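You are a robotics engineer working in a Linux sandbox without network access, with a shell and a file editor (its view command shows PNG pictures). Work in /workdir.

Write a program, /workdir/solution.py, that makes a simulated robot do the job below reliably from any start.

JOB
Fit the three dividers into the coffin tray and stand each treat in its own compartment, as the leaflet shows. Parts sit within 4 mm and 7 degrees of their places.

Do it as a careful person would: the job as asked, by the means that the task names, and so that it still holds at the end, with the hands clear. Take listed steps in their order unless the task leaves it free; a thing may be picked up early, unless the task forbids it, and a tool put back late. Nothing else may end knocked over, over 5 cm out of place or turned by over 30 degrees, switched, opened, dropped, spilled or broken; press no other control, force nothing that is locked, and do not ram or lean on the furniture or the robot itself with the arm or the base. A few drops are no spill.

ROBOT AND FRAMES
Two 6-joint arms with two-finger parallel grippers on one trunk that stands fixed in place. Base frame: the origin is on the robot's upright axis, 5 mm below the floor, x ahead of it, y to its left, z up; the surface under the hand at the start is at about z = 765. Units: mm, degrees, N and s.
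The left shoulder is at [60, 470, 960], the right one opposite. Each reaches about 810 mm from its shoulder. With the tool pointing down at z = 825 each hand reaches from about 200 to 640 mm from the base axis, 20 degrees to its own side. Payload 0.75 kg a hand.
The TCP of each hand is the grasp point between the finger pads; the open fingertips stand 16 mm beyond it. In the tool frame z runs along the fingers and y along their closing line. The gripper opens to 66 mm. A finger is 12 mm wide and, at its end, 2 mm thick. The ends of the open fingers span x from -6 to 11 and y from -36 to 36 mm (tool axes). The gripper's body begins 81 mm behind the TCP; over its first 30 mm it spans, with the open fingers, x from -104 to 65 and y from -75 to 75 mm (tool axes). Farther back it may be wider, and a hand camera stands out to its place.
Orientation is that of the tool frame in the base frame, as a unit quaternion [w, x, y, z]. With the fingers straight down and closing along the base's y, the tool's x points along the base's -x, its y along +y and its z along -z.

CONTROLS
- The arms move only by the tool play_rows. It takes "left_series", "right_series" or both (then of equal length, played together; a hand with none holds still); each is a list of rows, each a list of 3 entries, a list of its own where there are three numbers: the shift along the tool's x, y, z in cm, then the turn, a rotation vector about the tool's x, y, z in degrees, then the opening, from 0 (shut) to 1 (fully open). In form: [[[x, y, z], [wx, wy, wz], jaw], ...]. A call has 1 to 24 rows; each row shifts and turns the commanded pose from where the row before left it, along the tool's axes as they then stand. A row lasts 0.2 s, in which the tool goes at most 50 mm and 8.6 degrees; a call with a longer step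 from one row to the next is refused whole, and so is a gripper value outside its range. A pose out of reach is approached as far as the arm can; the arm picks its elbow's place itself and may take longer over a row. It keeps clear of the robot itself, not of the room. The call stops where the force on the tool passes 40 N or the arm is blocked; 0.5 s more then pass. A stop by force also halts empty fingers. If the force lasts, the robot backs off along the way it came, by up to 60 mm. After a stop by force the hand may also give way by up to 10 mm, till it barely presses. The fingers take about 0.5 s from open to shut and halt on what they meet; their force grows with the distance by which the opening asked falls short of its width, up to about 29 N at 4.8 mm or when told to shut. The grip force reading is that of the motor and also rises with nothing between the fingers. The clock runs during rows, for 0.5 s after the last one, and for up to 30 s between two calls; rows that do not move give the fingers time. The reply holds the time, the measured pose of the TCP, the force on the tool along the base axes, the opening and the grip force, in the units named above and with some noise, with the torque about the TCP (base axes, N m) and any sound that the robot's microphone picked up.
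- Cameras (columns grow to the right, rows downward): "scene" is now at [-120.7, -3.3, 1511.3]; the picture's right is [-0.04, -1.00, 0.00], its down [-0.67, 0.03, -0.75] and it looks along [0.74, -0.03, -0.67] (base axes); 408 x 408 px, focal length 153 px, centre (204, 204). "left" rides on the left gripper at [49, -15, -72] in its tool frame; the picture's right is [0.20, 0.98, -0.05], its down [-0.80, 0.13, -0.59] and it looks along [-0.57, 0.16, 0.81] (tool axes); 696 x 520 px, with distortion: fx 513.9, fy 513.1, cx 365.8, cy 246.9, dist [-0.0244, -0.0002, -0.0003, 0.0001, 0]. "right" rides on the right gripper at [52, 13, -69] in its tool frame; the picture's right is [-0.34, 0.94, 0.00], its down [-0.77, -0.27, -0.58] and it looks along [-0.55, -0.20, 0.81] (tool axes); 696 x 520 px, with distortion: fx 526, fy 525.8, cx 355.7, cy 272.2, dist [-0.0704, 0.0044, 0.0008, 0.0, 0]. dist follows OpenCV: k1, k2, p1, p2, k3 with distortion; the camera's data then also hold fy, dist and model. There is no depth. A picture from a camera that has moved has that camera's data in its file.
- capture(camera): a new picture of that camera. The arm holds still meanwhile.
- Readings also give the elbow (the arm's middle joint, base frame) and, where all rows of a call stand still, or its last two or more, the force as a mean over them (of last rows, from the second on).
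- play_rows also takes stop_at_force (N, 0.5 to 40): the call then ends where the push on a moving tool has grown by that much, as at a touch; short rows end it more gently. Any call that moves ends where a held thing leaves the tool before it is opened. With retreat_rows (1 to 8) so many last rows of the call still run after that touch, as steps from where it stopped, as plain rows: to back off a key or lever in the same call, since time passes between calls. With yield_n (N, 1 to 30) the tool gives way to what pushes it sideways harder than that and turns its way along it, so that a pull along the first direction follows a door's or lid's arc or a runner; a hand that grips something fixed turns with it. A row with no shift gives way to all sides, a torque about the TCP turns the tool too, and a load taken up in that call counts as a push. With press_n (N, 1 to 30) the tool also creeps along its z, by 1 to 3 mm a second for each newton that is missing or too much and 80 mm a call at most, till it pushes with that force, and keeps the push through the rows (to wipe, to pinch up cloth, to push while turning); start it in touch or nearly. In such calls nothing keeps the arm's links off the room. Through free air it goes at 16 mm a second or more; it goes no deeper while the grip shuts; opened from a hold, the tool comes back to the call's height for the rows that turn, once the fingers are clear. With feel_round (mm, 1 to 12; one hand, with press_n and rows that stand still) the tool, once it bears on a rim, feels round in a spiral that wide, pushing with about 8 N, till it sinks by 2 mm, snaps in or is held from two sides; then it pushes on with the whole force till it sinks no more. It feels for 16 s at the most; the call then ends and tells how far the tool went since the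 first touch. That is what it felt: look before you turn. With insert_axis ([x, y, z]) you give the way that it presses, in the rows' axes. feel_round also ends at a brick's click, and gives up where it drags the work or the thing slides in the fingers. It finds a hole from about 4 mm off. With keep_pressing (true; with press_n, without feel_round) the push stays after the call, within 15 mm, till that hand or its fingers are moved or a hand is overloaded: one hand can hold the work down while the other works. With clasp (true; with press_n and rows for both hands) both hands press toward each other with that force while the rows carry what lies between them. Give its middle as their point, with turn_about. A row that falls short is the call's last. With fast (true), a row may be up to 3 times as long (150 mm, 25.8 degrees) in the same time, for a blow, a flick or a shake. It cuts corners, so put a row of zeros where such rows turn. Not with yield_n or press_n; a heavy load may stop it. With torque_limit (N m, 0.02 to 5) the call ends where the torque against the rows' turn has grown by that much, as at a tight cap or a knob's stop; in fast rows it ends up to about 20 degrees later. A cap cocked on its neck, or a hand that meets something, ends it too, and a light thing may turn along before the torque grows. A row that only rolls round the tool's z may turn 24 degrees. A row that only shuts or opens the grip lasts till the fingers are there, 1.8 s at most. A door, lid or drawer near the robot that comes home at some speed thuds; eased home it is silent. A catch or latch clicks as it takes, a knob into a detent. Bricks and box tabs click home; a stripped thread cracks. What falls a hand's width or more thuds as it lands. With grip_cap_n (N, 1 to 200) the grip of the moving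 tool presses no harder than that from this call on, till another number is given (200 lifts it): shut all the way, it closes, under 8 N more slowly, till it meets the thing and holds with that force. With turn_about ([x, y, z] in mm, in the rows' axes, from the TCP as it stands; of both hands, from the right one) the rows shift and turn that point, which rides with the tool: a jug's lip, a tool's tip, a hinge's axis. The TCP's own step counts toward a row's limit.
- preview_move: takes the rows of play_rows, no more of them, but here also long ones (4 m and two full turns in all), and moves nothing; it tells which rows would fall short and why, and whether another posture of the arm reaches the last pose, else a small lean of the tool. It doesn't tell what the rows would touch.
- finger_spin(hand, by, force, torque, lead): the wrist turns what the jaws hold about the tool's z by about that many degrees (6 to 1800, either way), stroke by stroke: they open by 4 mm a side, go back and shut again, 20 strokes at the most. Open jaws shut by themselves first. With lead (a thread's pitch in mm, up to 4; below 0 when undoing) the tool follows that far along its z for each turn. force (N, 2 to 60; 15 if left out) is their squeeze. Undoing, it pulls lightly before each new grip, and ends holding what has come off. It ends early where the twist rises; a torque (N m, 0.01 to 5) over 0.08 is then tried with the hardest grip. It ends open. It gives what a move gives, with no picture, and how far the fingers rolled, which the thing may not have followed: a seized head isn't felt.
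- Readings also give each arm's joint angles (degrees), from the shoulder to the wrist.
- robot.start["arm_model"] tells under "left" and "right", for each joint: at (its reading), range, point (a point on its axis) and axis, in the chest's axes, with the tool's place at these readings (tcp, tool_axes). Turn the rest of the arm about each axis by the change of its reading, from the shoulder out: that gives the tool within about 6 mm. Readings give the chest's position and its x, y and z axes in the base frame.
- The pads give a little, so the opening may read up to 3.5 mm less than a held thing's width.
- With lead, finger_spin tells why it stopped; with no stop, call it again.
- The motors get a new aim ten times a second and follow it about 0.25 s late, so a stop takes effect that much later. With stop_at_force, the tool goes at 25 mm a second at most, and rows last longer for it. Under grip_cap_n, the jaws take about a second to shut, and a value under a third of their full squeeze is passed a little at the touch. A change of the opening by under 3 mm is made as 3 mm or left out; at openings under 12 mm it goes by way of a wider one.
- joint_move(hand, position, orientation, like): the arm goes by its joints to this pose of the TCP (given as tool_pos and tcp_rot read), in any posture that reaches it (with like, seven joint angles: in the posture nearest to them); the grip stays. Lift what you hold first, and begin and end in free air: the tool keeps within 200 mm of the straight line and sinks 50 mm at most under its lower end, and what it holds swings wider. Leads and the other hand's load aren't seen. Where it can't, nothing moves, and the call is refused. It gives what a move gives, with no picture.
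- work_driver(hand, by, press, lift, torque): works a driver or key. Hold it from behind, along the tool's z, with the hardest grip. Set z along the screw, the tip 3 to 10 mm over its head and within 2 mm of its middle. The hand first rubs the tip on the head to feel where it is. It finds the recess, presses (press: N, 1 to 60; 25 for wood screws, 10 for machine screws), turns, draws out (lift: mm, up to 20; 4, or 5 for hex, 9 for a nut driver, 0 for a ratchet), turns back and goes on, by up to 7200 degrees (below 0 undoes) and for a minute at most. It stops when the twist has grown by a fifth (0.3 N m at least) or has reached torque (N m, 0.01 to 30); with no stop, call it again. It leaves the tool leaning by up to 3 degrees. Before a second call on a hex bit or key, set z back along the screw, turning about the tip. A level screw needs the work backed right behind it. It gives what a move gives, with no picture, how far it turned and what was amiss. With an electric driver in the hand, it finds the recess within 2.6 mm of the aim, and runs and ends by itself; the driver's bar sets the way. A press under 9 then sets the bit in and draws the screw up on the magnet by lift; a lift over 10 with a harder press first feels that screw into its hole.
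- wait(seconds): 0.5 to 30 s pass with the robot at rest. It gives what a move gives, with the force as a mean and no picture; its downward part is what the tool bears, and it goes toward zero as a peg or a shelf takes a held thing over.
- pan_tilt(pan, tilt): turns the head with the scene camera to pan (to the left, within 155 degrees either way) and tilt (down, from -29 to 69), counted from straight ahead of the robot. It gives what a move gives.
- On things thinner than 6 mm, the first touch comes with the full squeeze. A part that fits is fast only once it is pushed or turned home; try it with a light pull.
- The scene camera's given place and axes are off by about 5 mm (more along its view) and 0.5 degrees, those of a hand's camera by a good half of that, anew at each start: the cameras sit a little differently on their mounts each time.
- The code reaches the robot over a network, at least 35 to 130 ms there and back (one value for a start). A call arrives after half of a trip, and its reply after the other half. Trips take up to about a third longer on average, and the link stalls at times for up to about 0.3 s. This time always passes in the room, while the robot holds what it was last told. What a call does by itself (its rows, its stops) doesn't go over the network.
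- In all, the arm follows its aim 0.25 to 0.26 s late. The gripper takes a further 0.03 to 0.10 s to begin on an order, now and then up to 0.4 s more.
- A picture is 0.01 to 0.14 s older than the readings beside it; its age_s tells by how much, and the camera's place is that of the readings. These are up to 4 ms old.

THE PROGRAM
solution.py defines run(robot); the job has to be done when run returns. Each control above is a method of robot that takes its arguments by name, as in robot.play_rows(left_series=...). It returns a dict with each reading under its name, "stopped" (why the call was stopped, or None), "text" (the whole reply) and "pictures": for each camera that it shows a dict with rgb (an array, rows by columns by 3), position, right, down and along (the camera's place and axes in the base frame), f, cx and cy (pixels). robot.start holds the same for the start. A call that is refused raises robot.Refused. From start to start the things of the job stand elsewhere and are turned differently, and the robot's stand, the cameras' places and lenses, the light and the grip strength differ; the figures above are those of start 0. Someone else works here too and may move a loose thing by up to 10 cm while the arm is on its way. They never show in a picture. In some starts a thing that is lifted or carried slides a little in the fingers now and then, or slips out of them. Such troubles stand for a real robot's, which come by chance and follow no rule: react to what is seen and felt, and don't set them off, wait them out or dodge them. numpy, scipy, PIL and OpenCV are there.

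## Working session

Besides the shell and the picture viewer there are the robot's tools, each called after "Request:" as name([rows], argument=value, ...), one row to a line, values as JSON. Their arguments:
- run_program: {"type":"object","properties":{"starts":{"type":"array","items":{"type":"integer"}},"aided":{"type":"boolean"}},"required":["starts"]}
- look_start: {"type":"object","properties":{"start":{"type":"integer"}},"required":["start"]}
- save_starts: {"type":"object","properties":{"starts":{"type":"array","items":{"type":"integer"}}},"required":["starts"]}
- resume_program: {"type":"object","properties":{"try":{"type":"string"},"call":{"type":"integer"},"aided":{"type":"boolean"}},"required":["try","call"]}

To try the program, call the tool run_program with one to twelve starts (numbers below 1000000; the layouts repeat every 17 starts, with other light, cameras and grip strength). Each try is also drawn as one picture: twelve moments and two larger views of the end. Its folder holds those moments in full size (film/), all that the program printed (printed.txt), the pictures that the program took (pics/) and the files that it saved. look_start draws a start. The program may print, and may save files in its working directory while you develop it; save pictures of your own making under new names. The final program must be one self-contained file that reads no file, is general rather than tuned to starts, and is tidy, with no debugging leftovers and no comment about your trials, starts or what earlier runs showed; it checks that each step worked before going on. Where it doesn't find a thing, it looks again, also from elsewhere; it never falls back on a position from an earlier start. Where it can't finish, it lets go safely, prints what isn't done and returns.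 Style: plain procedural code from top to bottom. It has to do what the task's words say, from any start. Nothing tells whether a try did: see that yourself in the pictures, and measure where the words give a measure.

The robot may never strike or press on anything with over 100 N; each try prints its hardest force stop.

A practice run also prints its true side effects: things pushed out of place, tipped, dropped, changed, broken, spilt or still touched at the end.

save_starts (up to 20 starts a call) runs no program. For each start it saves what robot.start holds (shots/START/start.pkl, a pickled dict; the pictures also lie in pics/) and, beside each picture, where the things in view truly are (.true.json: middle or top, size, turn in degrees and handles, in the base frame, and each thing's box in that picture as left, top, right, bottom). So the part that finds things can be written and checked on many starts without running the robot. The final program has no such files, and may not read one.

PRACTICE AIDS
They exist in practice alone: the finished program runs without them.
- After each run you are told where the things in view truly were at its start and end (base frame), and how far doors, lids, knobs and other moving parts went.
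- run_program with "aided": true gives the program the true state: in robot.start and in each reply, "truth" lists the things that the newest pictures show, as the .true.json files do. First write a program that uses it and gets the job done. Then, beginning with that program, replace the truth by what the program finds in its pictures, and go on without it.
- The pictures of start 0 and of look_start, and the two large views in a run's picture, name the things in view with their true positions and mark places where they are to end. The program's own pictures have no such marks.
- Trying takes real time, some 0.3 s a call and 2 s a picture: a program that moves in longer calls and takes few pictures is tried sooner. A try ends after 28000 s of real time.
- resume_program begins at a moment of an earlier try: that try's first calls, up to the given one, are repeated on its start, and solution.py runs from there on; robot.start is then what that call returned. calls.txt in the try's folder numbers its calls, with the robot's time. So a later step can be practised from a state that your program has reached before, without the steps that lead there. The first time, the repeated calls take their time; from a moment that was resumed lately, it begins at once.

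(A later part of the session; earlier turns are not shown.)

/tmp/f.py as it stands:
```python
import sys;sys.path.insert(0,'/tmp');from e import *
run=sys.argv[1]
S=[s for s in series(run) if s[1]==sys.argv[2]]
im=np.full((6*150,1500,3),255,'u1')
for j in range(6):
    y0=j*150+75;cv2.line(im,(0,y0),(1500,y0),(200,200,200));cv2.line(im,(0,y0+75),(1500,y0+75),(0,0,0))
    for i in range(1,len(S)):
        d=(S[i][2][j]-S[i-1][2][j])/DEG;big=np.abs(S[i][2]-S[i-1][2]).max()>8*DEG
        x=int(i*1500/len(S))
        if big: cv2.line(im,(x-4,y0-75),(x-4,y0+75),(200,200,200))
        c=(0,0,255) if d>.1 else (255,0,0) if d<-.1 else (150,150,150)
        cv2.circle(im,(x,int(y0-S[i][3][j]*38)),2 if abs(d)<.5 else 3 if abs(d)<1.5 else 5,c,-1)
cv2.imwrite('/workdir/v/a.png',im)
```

```bash
cd /workdir && ls && wc -l src/*.py && cp -r src bak/src_016b && cat build.sh
```

```text
__pycache__
bak
build.sh
dev
pics
runs
shots
solution.py
src
start0
v
   73 src/00_head.py
  132 src/10_geometry.py
  146 src/20_shapes.py
  136 src/30_estimate.py
  278 src/40_vision.py
   85 src/50_map.py
  125 src/55_hunt.py
  180 src/60_motion.py
  147 src/65_travel.py
  178 src/70_plan.py
  117 src/75_search.py
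  303 src/80_job.py
 1900 total
#!/bin/bash
cd /workdir; cat src/*.py > solution.py
for f in "$@"; do cat dev/$f.py >> solution.py; done
cat src/*.py > dev/sol.py
python3 -m py_compile solution.py
```

```bash
cd /workdir && cat src/00_head.py src/10_geometry.py src/20_shapes.py
```

```text
"""Fits three dividers into the coffin tray and stands a treat in each compartment.

The scene camera gives a rough map. The hand cameras match the edges of known shapes, and one
Kalman filter keeps the places of the things together with the errors of arms and cameras.
Lengths are mm and angles radians, unless a name or a comment says degrees.
"""
from itertools import product

import cv2
import numpy as np
from numpy.linalg import inv, norm
from scipy.spatial import ConvexHull
from scipy.spatial.transform import Rotation

DEG = np.pi / 180
HANDS = ("left", "right")
OTHER = {"left": "right", "right": "left"}
FULL_GAP = 66.0
TOOL_DOWN = np.diag([-1.0, 1.0, -1.0])
PAD = np.array([2.7, 0.0, 11.0])  # middle of the finger pads in the tool frame

# Shapes at nominal size; their common scale is measured. A thing's frame is in the middle of its
# foot. The tray's x runs from its head to its foot, a divider's x along its length.
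TRAY_OUTLINE = np.array([[-134.5, -54.6], [-64.9, -82.1], [134.5, -46.1],
                         [134.5, 46.1], [-64.9, 82.1], [-134.5, 54.6]])
WALL, FLOOR, RIM = 9.7, 9.05, 32.25
SLOT_WIDTH = 6.0
SLOT_END = {"long divider": 74.4, "short divider": 57.7}
HALF_LENGTH = {"long divider": 73.5, "short divider": 56.9, "middle divider": 86.0}
THICKNESS, HEIGHT, NOTCH = 4.95, 29.6, 15.4
DIVIDERS = tuple(HALF_LENGTH)

# A treat is a stack of convex lobes, each a profile of (radius, height) turned about z.
LOBES = {
    "marshmallow": [[(13.5, 0), (15.3, 1), (16, 3), (16.7, 29), (16.6, 33), (15.6, 35), (13.5, 35.9)]],
    "ghost": [[(15, 0), (17.2, 2), (18, 5.5), (17.3, 9.5), (15.3, 13)],
              [(15, 14), (16, 17), (16.3, 20), (15.7, 23), (14, 26)],
              [(13.6, 27), (14.3, 31), (14.1, 35), (12.6, 39), (9.5, 42), (5, 44.5)],
              [(5, 44), (1.2, 49.8)]],
    "brownie": [[(15, 0), (16.5, 1), (17, 3), (18.1, 25), (17.7, 27.5), (16, 29.2), (10, 29.8)]],
    "cupcake": [[(14.5, 0), (15.2, 1), (18, 21)],
                [(17, 21), (18.7, 24.5), (17.5, 27.5), (12.8, 35), (6, 44), (2.5, 46.8)]],
    "pumpkin": [[(10, 0), (14.5, 2.5), (17.7, 8), (19.1, 15), (18.8, 21), (16.8, 27), (13, 31.3), (8, 33)],
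                [(3.1, 32.5), (2.5, 39.8)]],
}
TREATS = tuple(LOBES)
ROUGHNESS = {"marshmallow": 0.5, "ghost": 0.5, "brownie": 0.5, "cupcake": 1.3, "pumpkin": 0.7}
GRIP_WIDTH = {"marshmallow": 33, "ghost": 30, "brownie": 37, "cupcake": 37, "pumpkin": 38}
GRIP_HEIGHT = {"marshmallow": 24, "ghost": 29, "brownie": 21, "cupcake": 23, "pumpkin": 18}
FACE = np.array([[-5.0, -13.3, 34.2], [5.0, -13.3, 34.2], [0, -14.0, 27.7]])  # the ghost's eyes and mouth

# Bounds of each thing's tints under neutral light.
WOOD = (0.05, -0.9, 3.7), (0.6, -0.2, 6)
COLOURS = {"marshmallow": ((-0.35, -0.75, 4.2), (0, -0.2, 6)), "ghost": ((-0.08, -0.18, 4.0), (0.1, 0.06, 6)),
           "brownie": ((0.06, -0.25, 3.2), (0.35, 0.02, 5)), "cupcake": ((0.15, 0.4, 3.2), (0.6, 1.1, 6)),
           "pumpkin": ((0.25, -2.5, 3.5), (1.2, -0.5, 6))}

# The leaflet: its steps, and each part's x, y and turn in the tray's frame.
STEPS = (("long divider", "short divider"), ("middle divider",),
         ("ghost", "marshmallow"), ("cupcake", "brownie"), ("pumpkin",))
PLACES = {"long divider": (-51.8, 0, 90 * DEG), "short divider": (39.9, 0, 90 * DEG),
          "middle divider": (-35.8, 0, 0), "ghost": (-86.4, 29.6, 0),
          "marshmallow": (-86.4, -29.6, 0), "cupcake": (-4.9, 30.6, 0),
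          "brownie": (-4.9, -30.6, 0), "pumpkin": (84.2, 0, 0)}
PARTS = sum(STEPS, ())
THINGS = ("tray",) + PARTS
SEARCH_ORDER = sorted(THINGS, key=lambda name: name == "ghost")  # white on white is hardest to see

SOFT_GRIP = 3.5  # N, well under what dents a treat
SLANT = 10 * DEG  # of a cross divider that feels for its slots
PULL = 40.0  # how far the tray may be drawn toward the robot

W = {}  # all that is known about the robot and the room; filled by begin()


# ---------------------------------------------------------------- geometry

def frame(x=0.0, y=0.0, z=0.0, rx=0.0, ry=0.0, rz=0.0):
    """A 4 x 4 pose from a shift and a rotation vector."""
    pose = np.eye(4)
    pose[:3, :3] = cv2.Rodrigues(np.array([rx, ry, rz], float))[0]
    pose[:3, 3] = x, y, z
    return pose


def unframe(pose):
    return np.r_[pose[:3, 3], Rotation.from_matrix(pose[:3, :3]).as_rotvec()]


def apply(pose, points):
    return np.asarray(points, float) @ pose[:3, :3].T + pose[:3, 3]


def wrap(angle):
    return (angle + np.pi) % (2 * np.pi) - np.pi


def heading(pose):
    return np.arctan2(pose[1, 0], pose[0, 0])


def tilt(pose):
    return np.arccos(np.clip(pose[2, 2], -1, 1))


def tool_pose(position, azimuth, lean):
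    """Fingers down, then leaning so that they point toward the azimuth."""
    pose = frame(*position, rz=azimuth) @ frame(ry=-lean)
    pose[:3, :3] = pose[:3, :3] @ TOOL_DOWN
    return pose


def project(picture, points):
    """Pixels of points that are given in the camera's frame."""
    depth = np.maximum(points[..., 2], 1)
    x = np.clip(points[..., 0] / depth, -1.5, 1.5)
    y = np.clip(points[..., 1] / depth, -1.5, 1.5)
    k1, k2, p1, p2, k3 = (float(k) for k in picture.get("dist", np.zeros(5)))
    r = x * x + y * y
    gain = 1 + r * (k1 + r * (k2 + r * k3))
    u = picture["f"] * (x * gain + 2 * p1 * x * y + p2 * (r + 2 * x * x))
    v = picture.get("fy", picture["f"]) * (y * gain + p1 * (r + 2 * y * y) + 2 * p2 * x * y)
    return np.stack([u + picture["cx"] - 0.5, v + picture["cy"] - 0.5], -1)


def given_camera(picture):
    pose = frame(*picture["position"])
    axes = np.array([picture["right"], picture["down"], picture["along"]]).T
    pose[:3, :3] = Rotation.from_matrix(axes).as_matrix()
    return pose


def box(xs, ys, zs):
    return np.array([[x, y, z] for x in xs for y in ys for z in zs], float)


def disc(radius, step, zs):
    """A grid of points within the radius of the z axis."""
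    steps = np.arange(-(radius // step), radius // step + 1) * step
    points = box(steps, steps, zs)
    return points[norm(points[:, :2], axis=1) <= radius]


def solid(points):
    """The bounding planes of the convex hull of the points."""
    return np.unique(ConvexHull(points).equations.round(5), axis=0)


def placed(solids, pose, size=1.0):
    back = inv(pose)
    return [planes * [1, 1, 1, size] @ back for planes in solids]


def hidden(points, eye, solids, grow=-0.15):
    """Which of the points the solids hide from the eye."""
    covered = np.zeros(len(points), bool)
    for planes in solids:
        rate = (eye - points) @ planes[:, :3].T
        rate[np.abs(rate) < 1e-9] = 1e-9
        cross = (grow - planes[:, 3] - points @ planes[:, :3].T) / rate
        enter = np.where(rate < 0, cross, 0).max(1).clip(0)
        covered |= enter < np.where(rate > 0, cross, 1).min(1).clip(None, 1)
    return covered


def gaps(points, solids):
    """Each point's distance from the nearest solid, below zero inside it."""
    if not solids:
        return np.full(len(points), 1e3)
    planes = np.vstack(solids)
    starts = np.cumsum([0] + [len(s) for s in solids[:-1]])
    return np.maximum.reduceat(planes[:, :3] @ points.T + planes[:, 3:], starts).min(0)


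# ---------------------------------------------------------------- kinematics

# The range in which each joint works well: not stretched out, not folded against the body.
LIMITS = np.array([[-120, -40, 26, -110, 12, -166], [120, 69, 142, 110, 122, 166]]) * DEG


def forward(hand, q):
    ahead, up, forearm, wrist = W["links"]
    return (frame(*W["shoulder"][hand], rz=q[0]) @ frame(ry=q[1]) @ frame(ahead, 0, up, ry=q[2])
            @ frame(z=forearm, rz=q[3]) @ frame(ry=q[4]) @ frame(z=wrist, rz=q[5]))


def inverse(hand, pose):
    """Joint angles with the elbow up; out of reach, those of the stretched arm."""
    ahead, up, forearm, wrist = W["links"]
    upper, crook = np.hypot(ahead, up), np.arctan2(ahead, up)
    to = pose[:3, 3] - wrist * pose[:3, 2] - W["shoulder"][hand]
    far = np.clip(norm(to), 50, upper + forearm - 1e-6)
    waist = np.arctan2(to[1], to[0])
    inner = np.arccos((upper ** 2 + far ** 2 - forearm ** 2) / (2 * upper * far))
    shoulder = np.arctan2(norm(to[:2]), to[2]) - inner - crook
    elbow = np.arccos((far ** 2 - upper ** 2 - forearm ** 2) / (2 * upper * forearm)) + crook
    rest = frame(ry=-shoulder - elbow) @ frame(rz=-waist) @ pose
    return np.array([waist, shoulder, elbow, np.arctan2(rest[1, 2], rest[0, 2]), tilt(rest),
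                     np.arctan2(rest[2, 1], -rest[2, 0])])


def joint_room(hand, pose):
    """Degrees that the tightest joint has to spare at this pose, below zero out of reach."""
    q = inverse(hand, pose) - W["x"][AT[hand, "joints"]]
    return min((q - LIMITS[0]).min(), (LIMITS[1] - q).min()) / DEG


# ---------------------------------------------------------------- shapes

def sample_edges(segments, density=3.0):
    """Points along the segments, with their directions and their segments' numbers."""
    points, directions, numbers = [], [], []
    for number, (a, b) in enumerate(np.array(segments, float)):
        length = norm(b - a)
        count = max(2, int(density * np.sqrt(length)))
        points.append(a + np.outer(np.arange(1, count + 1) / (count + 1), b - a))
        directions.append(np.tile((b - a) / length, (count, 1)))
        numbers += [number] * count
    return np.vstack(points), np.vstack(directions), np.array(numbers)


def tray_shape():
    outer = TRAY_OUTLINE
    along = np.roll(outer, -1, 0) - outer
    inward = np.c_[-along[:, 1], along[:, 0]] / norm(along, axis=1)[:, None]
    inner = np.array([outer[i] + np.linalg.solve([inward[i - 1], inward[i]], [WALL, WALL])
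                      for i in range(6)])
    segments, solids = [], [solid([[*p, z] for p in outer for z in (0, FLOOR)])]
    for i in range(6):
        for ring, z in ((outer, 0), (outer, RIM), (inner, RIM), (inner, FLOOR)):
            segments.append(([*ring[i - 1], z], [*ring[i], z]))
        segments.append(([*outer[i], 0], [*outer[i], RIM]))
        wall = (outer[i - 1], outer[i], inner[i - 1], inner[i])
        solids.append(solid([[*p, z] for p in wall for z in (0, RIM)]))
    for name, end in SLOT_END.items():
        cheeks = PLACES[name][0] + np.array([-0.5, 0.5]) * SLOT_WIDTH
        for side in (-1, 1):
            segments.append([[x, side * end, RIM] for x in cheeks])
            for x in cheeks:
                y = side * np.interp(x, inner[[4, 3], 0], inner[[4, 3], 1])
                segments += [([x, y, RIM], [x, side * end, RIM]), ([x, y, RIM], [x, y, FLOOR])]
    edges = sample_edges(segments)
    return {"edges": edges, "solids": solids, "cloud": edges[0][::6], "middle": np.array([0, 0, RIM / 2]),
            "core": np.c_[inner, np.full(6, RIM / 2)]}


def divider_shape(name):
    half, side, cut, bevel = HALF_LENGTH[name], THICKNESS / 2, SLOT_WIDTH / 2, 1.5
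    notch = [(-cut - bevel, 0), (-cut, bevel), (-cut, NOTCH), (cut, NOTCH), (cut, bevel), (cut + bevel, 0)]
    below, above = [], [(-x, HEIGHT - z) for x, z in notch]
    if name == "middle divider":
        below = [(PLACES[cross][0] - PLACES[name][0] + x, z) for cross in SLOT_END for x, z in notch]
        above = []
    outline = ([(-half, bevel), (bevel - half, 0)] + below
               + [(half - bevel, 0), (half, bevel), (half, HEIGHT)] + above + [(-half, HEIGHT)])
    segments = []
    for (x, z), (x2, z2) in zip(outline, outline[1:] + outline[:1]):
        if np.hypot(x2 - x, z2 - z) > 3:
            segments += [([x, y, z], [x2, y, z2]) for y in (-side, side)]
        if z == HEIGHT:
            segments.append(([x, -side, z], [x, side, z]))
    return {"edges": sample_edges(segments),
            "solids": [solid(box((-half, half), (-side, side), (0, HEIGHT)))],
            "cloud": box(np.linspace(-half, half, 15), (0,), (0, HEIGHT / 2, HEIGHT)),
            "middle": np.array([0, 0, HEIGHT / 2]), "core": box(np.linspace(8 - half, half - 8, 4), (0,), (8, 24))}


def revolve(profile, count):
    turn = np.arange(count) * 2 * np.pi / count
    return np.array([[r * np.cos(a), r * np.sin(a), z] for r, z in profile for a in turn])


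def treat_shape(name):
    profile = [point for lobe in LOBES[name] for point in lobe]
    return {"lobes": [revolve(lobe, 60) for lobe in LOBES[name]],
            "solids": [solid(revolve(profile, 10))], "cloud": revolve(profile, 8),
            "middle": np.array([0, 0, profile[-1][1] / 2]), "core": revolve([(8, 0.65 * profile[-1][1])], 6)}


def silhouette(lobes, eye):
    """Points, directions and arc numbers of a treat's outline as seen from the eye."""
    sight = -eye / norm(eye)
    across = np.linalg.svd(sight[None])[2][1:]

    def flat(points):
        return (1000 * (points - eye) @ across.T / ((points - eye) @ sight)[:, None]).astype("f4")

    rings = [lobe[cv2.convexHull(flat(lobe), returnPoints=False)[:, 0]] for lobe in lobes]
    points, directions = [], []
    for ring in rings:
        loop = np.vstack([ring, ring[:1]])
        way = np.r_[0, np.cumsum(norm(np.diff(flat(loop), axis=0), axis=1))] * norm(eye) / 1000
        marks = np.arange(0.5, way[-1], 1.2)
        on = np.stack([np.interp(marks, way, c) for c in loop.T], -1)
        along = np.diff(loop, axis=0)[np.searchsorted(way, marks) - 1]
        others = [flat(other) for other in rings if other is not ring]
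        free = [all(cv2.pointPolygonTest(o, p.tolist(), False) < 0 for o in others) for p in flat(on)]
        points.append(on[free])
        directions.append((along / norm(along, axis=1)[:, None])[free])
    points = np.vstack(points)
    return points, np.vstack(directions), np.arange(len(points)) // 15


def visible_edges(name, eye):
    shape = SHAPES[name]
    if name in TREATS:
        return silhouette(shape["lobes"], eye)
    seen = ~hidden(shape["edges"][0], eye, shape["solids"])
    return tuple(part[seen] for part in shape["edges"])


def fingertip_edges(gap):
    """The outline of the fingertips as their own hand's camera sees it."""
    lines = np.array([[(-2.16, 0.1, 16), (-10.64, 2.43, -8)], [(-2.16, 0.1, 16), (7.59, 0.1, 16)],
                      [(7.59, 2.62, 16), (12.52, 12.9, -8)]]) + [0, gap / 2, 0]
    return sample_edges(np.vstack([lines, lines * [1, -1, 1]]), 5.0)


def finger_section(gap, back):
    """Corners of one finger's cross-section, so far back from its tip."""
    flare = min(back, 58)
    return box((-3.5 - 0.36 * flare, 8.3 + 0.28 * flare),
               (gap / 2 + 0.08 * flare, gap / 2 + 2.5 + 0.37 * flare), (16 - back,))


def hand_parts(hand, gap):
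    """Corners of the hand's convex parts: two fingers, camera, rail, housing and wrist."""
    finger = np.vstack([finger_section(gap, back) for back in (0, 58, 97)])
    camera = apply(W["bracket"][hand], box((-11, 11), (-11, 11), (-22, 0)))
    return [finger, finger * [1, -1, 1], camera, box((-22, 22), (-75, 75), (-112, -81)),
            box((-106, -30), (-26, 26), (-160, -98)), box((-40, 36), (-36, 36), (-230, -112))]


def hand_shape(hand, gap):
    """The hand's solids, and points on its surface that are densest at the fingertips."""
    key = (hand, round(gap))
    if key not in W["hand shapes"]:
        parts = hand_parts(hand, gap)
        finger = np.vstack([finger_section(gap, back) for back in (0, 4, 8, 12, 16, 20, 25, 31, 38, 47, 58, 75)])
        finger = np.vstack([finger, (finger[1::4] + finger[3::4]) / 2])
        body = [np.unique(((p[:, None] + p) / 2).reshape(-1, 3).round(2), axis=0) for p in parts[2:]]
        W["hand shapes"][key] = [solid(p) for p in parts], np.vstack([finger, finger * [1, -1, 1]] + body)
    return W["hand shapes"][key]


def hand_solids(hand):
    return placed(hand_shape(hand, W["gap"][hand])[0], where(hand))


SHAPES = {"tray": tray_shape(), **{name: divider_shape(name) for name in DIVIDERS},
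          **{name: treat_shape(name) for name in TREATS}}
```

```bash
cd /workdir && cat src/30_estimate.py src/40_vision.py
```

```text
# ---------------------------------------------------------------- the estimate

# The filter's state: table height and scale, then six numbers for each of these.
BLOCKS = [(hand, part) for hand in HANDS for part in ("joints", "mount", "flex")] + list(THINGS)
AT = {block: slice(2 + 6 * i, 8 + 6 * i) for i, block in enumerate(BLOCKS)}
FLEX = np.array([0.8, 0.8, 0.8, 0.2 * DEG, 0.2 * DEG, 0.2 * DEG])


def doubt(sideways, up, tipped, turned):
    """Standard deviations of a pose, from mm and degrees."""
    return np.array([sideways, sideways, up, tipped * DEG, tipped * DEG, turned * DEG])


def loosen(block, spread):
    W["P"][AT[block], AT[block]] += np.diag(spread ** 2)


def scale():
    return W["x"][1]


def table_z():
    return W["x"][0]


def where(name, x=None):
    """The true pose of the table, a hand's tool or a thing."""
    x = W["x"] if x is None else x
    if name == "table":
        return frame(z=x[0])
    if name in HANDS:
        return forward(name, W["q"][name] + x[AT[name, "joints"]]) @ frame(*x[AT[name, "flex"]])
    return where(W["on"][name], x) @ W["base"][name] @ frame(*x[AT[name]])


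def camera(hand, x=None):
    x = W["x"] if x is None else x
    return where(hand, x) @ W["bracket"][hand] @ frame(*x[AT[hand, "mount"]])


def middle(name):
    return apply(where(name), SHAPES[name]["middle"] * scale())


def upright(name):
    return tilt(where(name)) < 20 * DEG


def put(name, carrier, pose, spread):
    """Begins a thing's estimate anew, riding on the table, the tray or a hand."""
    W["base"][name] = inv(where(carrier)) @ pose
    W["on"][name] = carrier
    W["x"][AT[name]] = 0
    W["P"][AT[name], :] = 0
    W["P"][:, AT[name]] = 0
    loosen(name, spread)


def snapshot():
    return {key: W[key].copy() for key in ("x", "P", "q", "on", "base")}


def restore(state):
    W.update({key: value.copy() for key, value in state.items()})


def turn_estimate(name, angle):
    """Turns a thing's frame about its own axis, with all that is known of it."""
    change = np.eye(len(W["x"]))
    change[AT[name], AT[name]] = np.kron(np.eye(2), frame(rz=-angle)[:3, :3])
    W["base"][name] = W["base"][name] @ frame(rz=angle)
    W["x"], W["P"] = change @ W["x"], change @ W["P"] @ change.T


def held_by(hand):
    return next((name for name, carrier in W["on"].items() if carrier == hand), None)


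def thing_solids(but=()):
    return [planes for name in W["on"] if name not in but
            for planes in placed(SHAPES[name]["solids"], where(name), scale())]


def cloud(name):
    return apply(where(name), SHAPES[name]["cloud"] * scale())


def over_tray(points):
    """Whether any of the points lies within the tray's outline."""
    return gaps(apply(inv(where("tray")), points) * [1, 1, 0] / scale() + [0, 0, 3], SHAPES["tray"]["solids"]).min() < 0


def note_joints(hand, read_pose):
    """Takes a new reading; the farther the arm went, the less is known of how it flexes."""
    q = inverse(hand, read_pose)
    way = np.abs(q - W["q"][hand]).max()
    if way > 0.15 * DEG:
        keep = 0.93 * np.exp(-way / (40 * DEG))
        block = AT[hand, "flex"]
        W["x"][block] *= keep
        W["P"][block, :] *= keep
        W["P"][:, block] *= keep
        loosen((hand, "flex"), FLEX * np.sqrt(1 - keep ** 2))
    W["q"][hand] = q


def expected(hand, name):
    """A nominal shape's pose before the hand's camera, and how it depends on the state."""
    def before_camera(x):
        pose = inv(camera(hand, x)) @ where(name, x)
        if name != hand:
            pose[:3, 3] /= x[1]
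        return pose

    x = W["x"]
    pose = before_camera(x)
    back = inv(pose)
    slopes = np.zeros((6, len(x)))
    chain = (hand, name, W["on"].get(name))
    blocks = [AT[b] for b in BLOCKS if b in chain or b[0] in chain]
    for i in np.r_[tuple([slice(0, 2)] + blocks)]:
        nudged = x.copy()
        nudged[i] += 1e-5
        change = back @ before_camera(nudged)
        slopes[:, i] = np.r_[change[:3, 3], change[2, 1], change[0, 2], change[1, 0]] / 1e-5
    return pose, slopes


def fuse(slopes, prior, fit):
    """The Kalman update for a shape that was fitted under this prior."""
    cross = W["P"] @ slopes.T
    W["x"] += cross @ np.linalg.solve(prior, fit["shift"])
    W["P"] -= cross @ np.linalg.solve(np.eye(6) + fit["information"] @ prior, fit["information"]) @ cross.T
    W["P"] = (W["P"] + W["P"].T) / 2


# ---------------------------------------------------------------- matching edges

RADII = (24, 12, 6, 3, 1.5)  # px by which the levels of the edge maps forgive a miss
UNSEEN = 90  # an edge map's value where the picture tells nothing
FIT_NOISE = np.diag(doubt(0.1, 0.1, 0.05, 0.05) ** 2)


def finger_mask(picture, hand):
    """The pixels that the hand's own fingers cover."""
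    mask = np.zeros(picture["rgb"].shape[:2], "u1")
    share = np.linspace(0, 1, 30)[:, None, None, None]
    for finger in hand_parts(hand, W["gap"][hand])[:2]:
        corners = apply(inv(camera(hand)) @ where(hand), finger)
        points = (corners[:, None] * share + corners * (1 - share)).reshape(-1, 3)
        points = points[np.abs(points[:, :2]).max(1) < 1.45 * points[:, 2]]
        cv2.fillConvexPoly(mask, cv2.convexHull(project(picture, points).astype("i4")), 1)
    return cv2.dilate(mask, np.ones((11, 11), "u1")) > 0


def prepare(picture, hand):
    """A view: the picture with its gradients and, for twelve directions, maps of sharp edges."""
    image = cv2.GaussianBlur(np.log(np.asarray(picture["rgb"], "f4") + 40), (0, 0), 0.8)
    gx, gy = cv2.Scharr(image, -1, 1, 0) / 32, cv2.Scharr(image, -1, 0, 1) / 32
    mean = np.full((1, 3), 1 / 3, "f4")
    xx, xy, yy = (cv2.GaussianBlur(cv2.transform(g, mean), (0, 0), 0.7) for g in (gx * gx, gx * gy, gy * gy))
    turns = [(float(np.cos(a)), float(np.sin(a))) for a in np.arange(12) * np.pi / 12]
    slope = [np.sqrt(np.maximum(xx * c * c + xy * 2 * c * s + yy * s * s, 0)) for c, s in turns]
    maps = np.zeros((len(RADII), 12) + xx.shape, "u1")
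    for k in range(12):
        ground = np.maximum(cv2.GaussianBlur(slope[k], (0, 0), 3), 2 * slope[k - 6])
        ridge = np.maximum(slope[k] - ground - 0.002, 0)
        ridge = (255 * ridge / (ridge + 0.008)).astype("u1")
        for level, radius in enumerate(RADII):
            size = int(radius / 2) * 2 + 1
            maps[level, k] = cv2.blur(cv2.dilate(ridge, np.ones((size, size), "u1")), (size, size))
    return dict(picture, hand=hand, q=W["q"][hand], gx=gx, gy=gy, maps=maps, mask=finger_mask(picture, hand))


def pixel_index(view, uv):
    """Rows and columns of these pixels, and which of them show the room."""
    rows, columns = view["mask"].shape
    u, v = np.rint(uv[..., 0]).astype(int), np.rint(uv[..., 1]).astype(int)
    row, column = v.clip(4, rows - 5), u.clip(4, columns - 5)
    return row, column, (row == v) & (column == u) & ~view["mask"][row, column]


def edge_support(view, level, uv, normal):
    """From 0 to 1, how much of an edge with that normal lies at each pixel."""
    row, column, shown = pixel_index(view, uv)
    direction = np.rint(np.arctan2(normal[..., 1], normal[..., 0]) * 12 / np.pi).astype(int) % 12
    return np.where(shown, view["maps"][level][direction, row, column], UNSEEN) / 255


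def linearise(view, pose, points, directions):
    """Pixels and normals of edge points, and their motion along the normals with the pose."""
    uv = project(view, apply(pose, points))
    along = project(view, apply(pose, points + 0.1 * directions)) - uv
    normal = np.c_[-along[:, 1], along[:, 0]] / (norm(along, axis=1)[:, None] + 1e-9)
    moved = [project(view, apply(pose @ frame(*step), points)) - uv for step in 1e-4 * np.eye(6)]
    return uv, normal, np.stack([(m * normal).sum(1) for m in moved], -1) / 1e-4


def search(view, pose, prior, points, directions, finest):
    """The change of pose that lays the edges best on the picture's, by ever finer sampling."""
    uv, normal, motion = linearise(view, pose, points, directions)
    spread = np.sqrt(((motion @ prior) * motion).sum(1))
    size = np.array(view["mask"].shape[::-1])
    near = (np.abs(uv - size / 2) < size / 2 + spread[:, None]).all(1)
    keep = np.flatnonzero(near & ((spread > 10) | pixel_index(view, uv)[2]))
    if len(keep) < 8:
        return np.zeros(6)
    keep = keep[::1 + len(keep) // 300]
    points, normal, motion = points[keep].astype("f4"), normal[keep], motion[keep]
    first = min(sum(radius > 1.2 * np.median(spread[keep]) for radius in RADII), finest - 1)
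    firmness, random = inv(prior), W["random"]
    count = 3000 if first < 2 else 1000
    tries = random.standard_normal((count, 6)) @ np.linalg.cholesky(prior).T
    tries *= np.linspace(0, 1.6, count)[:, None]
    for level in np.repeat(np.arange(first, finest + 1), 3):
        turns = (pose[:3, :3] @ Rotation.from_rotvec(tries[:, 3:]).as_matrix()).astype("f4")
        seen = points @ turns.transpose(0, 2, 1) + apply(pose, tries[:, :3]).astype("f4")[:, None]
        score = edge_support(view, level, project(view, seen), normal).mean(1) * min(len(points), 150)
        best = tries[np.argsort(0.5 * ((tries @ firmness) * tries).sum(1) - score)[:40]]
        step = np.linalg.cholesky(inv(2 * firmness + motion.T @ motion * 6 / len(points) / RADII[level] ** 2))
        tries = np.vstack([best, np.repeat(best, 10, 0) + random.standard_normal((400, 6)) @ step.T])
    return best[0]


def nearest_edges(view, uv, normal, reach):
    """How far along each normal the picture's edge lies, and how clear it is."""
    way = np.arange(-reach - 1, reach + 1.01, 0.5)
    along = np.c_[normal[:, 1], -normal[:, 0]]
    slope = 0
    for aside in (-1.5, 0, 1.5):
        at = ((uv + aside * along)[:, None] + way[:, None] * normal[:, None]).astype("f4")
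        slope = slope + cv2.remap(view["gx"], at, None, cv2.INTER_CUBIC) * normal[:, None, :1]
        slope = slope + cv2.remap(view["gy"], at, None, cv2.INTER_CUBIC) * normal[:, None, 1:]
    slope = np.sqrt((slope ** 2).mean(2)) / 3
    way, before, here, after = way[2:-2], slope[:, 1:-3], slope[:, 2:-2], slope[:, 3:-1]
    merit = ((here >= before) & (here > after)) * here / (here + 0.02) * np.exp(-(way / reach) ** 2)
    pick = np.arange(len(uv)), merit.argmax(1)
    before, here, after = before[pick], here[pick], after[pick]
    fine = (0.25 * (before - after) / np.minimum(before - 2 * here + after, -1e-9)).clip(-0.5, 0.5)
    return way[pick[1]] + fine, (merit[pick] > 0) * here ** 2 / (here ** 2 + 0.015 ** 2)


def fit_edges(view, pose, prior, edges_from, roughness=0.0):
    """Fits a shape whose visible edges edges_from(pose) gives. None if too little is in view."""
    slack = max(1.0, roughness * view["f"] / norm(pose[:3, 3]))
    points, directions, _ = edges_from(pose)
    if len(points) < 12:
        return None
    shift = search(view, pose, prior, points, directions, 4 if slack < 1.5 else 3)
    points, directions, numbers = edges_from(pose @ frame(*shift))
    firmness = inv(prior)
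    for reach in np.array([4, 3, 2, 2]) * slack:
        uv, normal, motion = linearise(view, pose @ frame(*shift), points, directions)
        shown = pixel_index(view, uv)[2]
        if shown.sum() < 12:
            return None
        motion, edge = motion[shown], numbers[shown]
        offset, clear = nearest_edges(view, uv[shown], normal[shown], reach)
        step = np.zeros(6)
        for _ in range(4):
            weight = clear / (1 + ((offset - motion @ step) / (0.35 * reach)) ** 2) ** 2
            weight /= slack ** 2 * (0.4 ** 2 + 0.3 ** 2 * np.bincount(edge, weight)[edge])
            information = motion.T @ (motion * weight[:, None])
            step = np.linalg.solve(information + firmness, motion.T @ (weight * offset) - firmness @ shift)
        shift = unframe(frame(*shift) @ frame(*step))
    good = (np.abs(offset - motion @ step) < 1.2 * slack) & (clear > 0.25)
    return {"shift": shift, "information": information, "quality": good.mean(), "good": good,
            "points": points[shown], "uv": uv[shown]}


def screens_for(view, name):
    """The solids that may hide a thing, in the camera's frame."""
    return placed(thing_solids([name]) + hand_solids(OTHER[view["hand"]]), inv(camera(view["hand"])))


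def squashing(name):
    """The map that squashes a soft treat's shape as the fingers that hold it do."""
    hand = W["on"][name]
    if name not in TREATS or name == "ghost" or hand not in HANDS:
        return np.eye(4)
    axes = inv(where(name)) @ where(hand)
    axes[:3, 3] = SHAPES[name]["middle"]
    return axes @ np.diag([1, np.clip((W["gap"][hand] + 1.2) / width(name), 0.7, 1), 1, 1]) @ inv(axes)


def fit_thing(view, name):
    """Fits a thing near its estimate, and updates the estimate if the fit is good."""
    def edges_from(at):
        points, directions, numbers = visible_edges(name, inv(at @ squash)[:3, 3])
        points = apply(squash, points)
        seen = ~hidden(apply(at, points) * scale(), np.zeros(3), screens, -0.4)
        return points[seen], directions[seen] @ squash[:3, :3].T, numbers[seen]

    screens, squash = screens_for(view, name), squashing(name)
    pose, slopes = expected(view["hand"], name)
    prior = slopes @ W["P"] @ slopes.T + FIT_NOISE
    fit = fit_edges(view, pose, prior, edges_from, ROUGHNESS.get(name, 0.0))
    if fit is None or len(fit["good"]) < 30:
        return None
    if fit["quality"] > 0.6:
        fuse(slopes, prior, fit)
    return fit


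def fit_views(views, name):
    """Fits a thing in these views; tells for each edge point in sight whether it was seen."""
    fits = [fit_thing(view, name) for view in views]
    return np.array([good for fit in fits if fit for good in fit["good"]])


def allow_slide(name, way, turn):
    """Widens a held part's estimate by a slide between the pads, in mm and degrees."""
    tool = inv(where(name)) @ where(W["on"][name]) @ frame(*PAD)
    x, y, z, pad = tool[:3].T
    slides = np.array([np.r_[way * x, 0, 0, 0], np.r_[way * z, 0, 0, 0], turn * DEG * np.r_[np.cross(pad, y), y]])
    W["P"][AT[name], AT[name]] += slides.T @ slides


def track(views, name):
    """Updates a thing from the views. True if it was seen, False if missed, None if unclear."""
    before, held = snapshot(), W["on"][name] in HANDS
    good = fit_views(views, name)
    if len(good) == 0:
        return None
    for enough, leeway in ((0.75, 1), (0.5 * held, 3)):
        if good.mean() >= enough or (name in DIVIDERS and W["on"][name] == "tray"):
            break
        steady = snapshot()
        restore(before)
        if held:
            allow_slide(name, 5 * leeway, 8 * leeway)
        else:
            loosen(name, doubt(6, 0, 0, 4 * (name not in TREATS)) if upright(name) else doubt(5, 5, 5, 5))
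        again = fit_views(views, name)
        if len(again) > 50 and again.mean() > max(0.7, good.mean() + 0.15):
            good = again
        else:
            restore(steady)
    if good.mean() > 0.6:
        return True
    return False if good.mean() < 0.45 and len(good) > 60 else None


def face_votes(view, pose, turns, screens):
    """How much the dark marks on the ghost speak for each of these turns of it."""
    gray = cv2.GaussianBlur(np.mean(view["rgb"], 2, dtype="f4"), (0, 0), 0.8) + 5
    pixels_per_mm = view["f"] / norm(pose[:3, 3])
    size = int(3 * pixels_per_mm) * 2 + 1
    spots = 1 - gray / cv2.morphologyEx(gray, cv2.MORPH_CLOSE, np.ones((size, size), "u1"))
    spots = cv2.GaussianBlur(spots, (0, 0), pixels_per_mm)
    marks = np.vstack([apply(frame(rz=turn), FACE * scale()) for turn in turns])
    sight = inv(pose)[:3, 3] - marks
    facing = (sight * marks)[:, :2].sum(1) / norm(sight, axis=1) / norm(marks[:, :2], axis=1)
    row, column, shown = pixel_index(view, project(view, apply(pose, marks)))
    shown &= ~hidden(apply(pose, marks), np.zeros(3), screens, 1)
    votes = np.clip(2 * facing - 0.3, 0, 1) * (spots[row, column] - 0.17) - 0.002 * facing
    return (votes * shown).reshape(len(turns), -1).sum(1)


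def notch_votes(view, pose, turns, screens):
    """How much the notches of the middle divider speak for each of these turns of it."""
    votes = []
    for turn in turns:
        at = pose @ frame(rz=turn)
        eye = inv(at)[:3, 3]
        points, directions, _ = visible_edges("middle divider", eye / scale())
        notch = (np.abs(points[:, 0]) < HALF_LENGTH["middle divider"] - 3) & (np.abs(points[:, 2] - 10) < 9)
        uv, normal, _ = linearise(view, at, points * scale(), directions)
        notch &= pixel_index(view, uv)[2] & ~hidden(apply(at, points * scale()), np.zeros(3), screens)
        votes.append(np.sum((edge_support(view, 3, uv, normal) - 0.3)[notch]) * (eye[1] / norm(eye)) ** 2)
    return np.array(votes)


def read_turn(view, name):
    """Turns the estimate of the ghost or the middle divider the way that its marks have shown."""
    votes = W["votes"][name]
    turns = np.linspace(0, 2 * np.pi, len(votes), endpoint=False)
    count = face_votes if name == "ghost" else notch_votes
    votes = votes + count(view, inv(camera(view["hand"])) @ where(name), turns, screens_for(view, name))
    turn_estimate(name, turns[votes.argmax()])
    W["votes"][name] = np.roll(votes, -votes.argmax())


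def take(hand):
    picture = W["robot"].capture(camera=hand)["pictures"][hand]
    note_joints(hand, given_camera(picture) @ inv(W["bracket"][hand]))
    return prepare(picture, hand)


def look(hands, *names):
    """Takes pictures and updates the tray and the named things. Gives the views and what was seen."""
    views = [take(hand) for hand in hands]
    seen = {name: track(views, name) for name in dict.fromkeys(("tray",) + names) if name in W["on"]}
    W["lost"] |= {name for name in seen if seen[name] is False and W["on"][name] not in HANDS}
    W["lost"] -= {name for name in seen if seen[name]}
    for view, name in product(views, W["votes"]):
        if seen.get(name):
            read_turn(view, name)
    return views, seen


def find_own_fingers(view):
    """Measures how the camera sits on its hand, by the open fingertips."""
    hand = view["hand"]
    pose, slopes = expected(hand, hand)
    prior = slopes @ W["P"] @ slopes.T + np.diag(doubt(0.3, 0.4, 0.15, 0.15) ** 2)
    unmasked = dict(view, mask=np.zeros_like(view["mask"]))
    fit = fit_edges(unmasked, pose, prior, lambda _: fingertip_edges(FULL_GAP))
    if fit is None or fit["quality"] < 0.8:
        return False
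    fuse(slopes, prior, fit)
    return True
```

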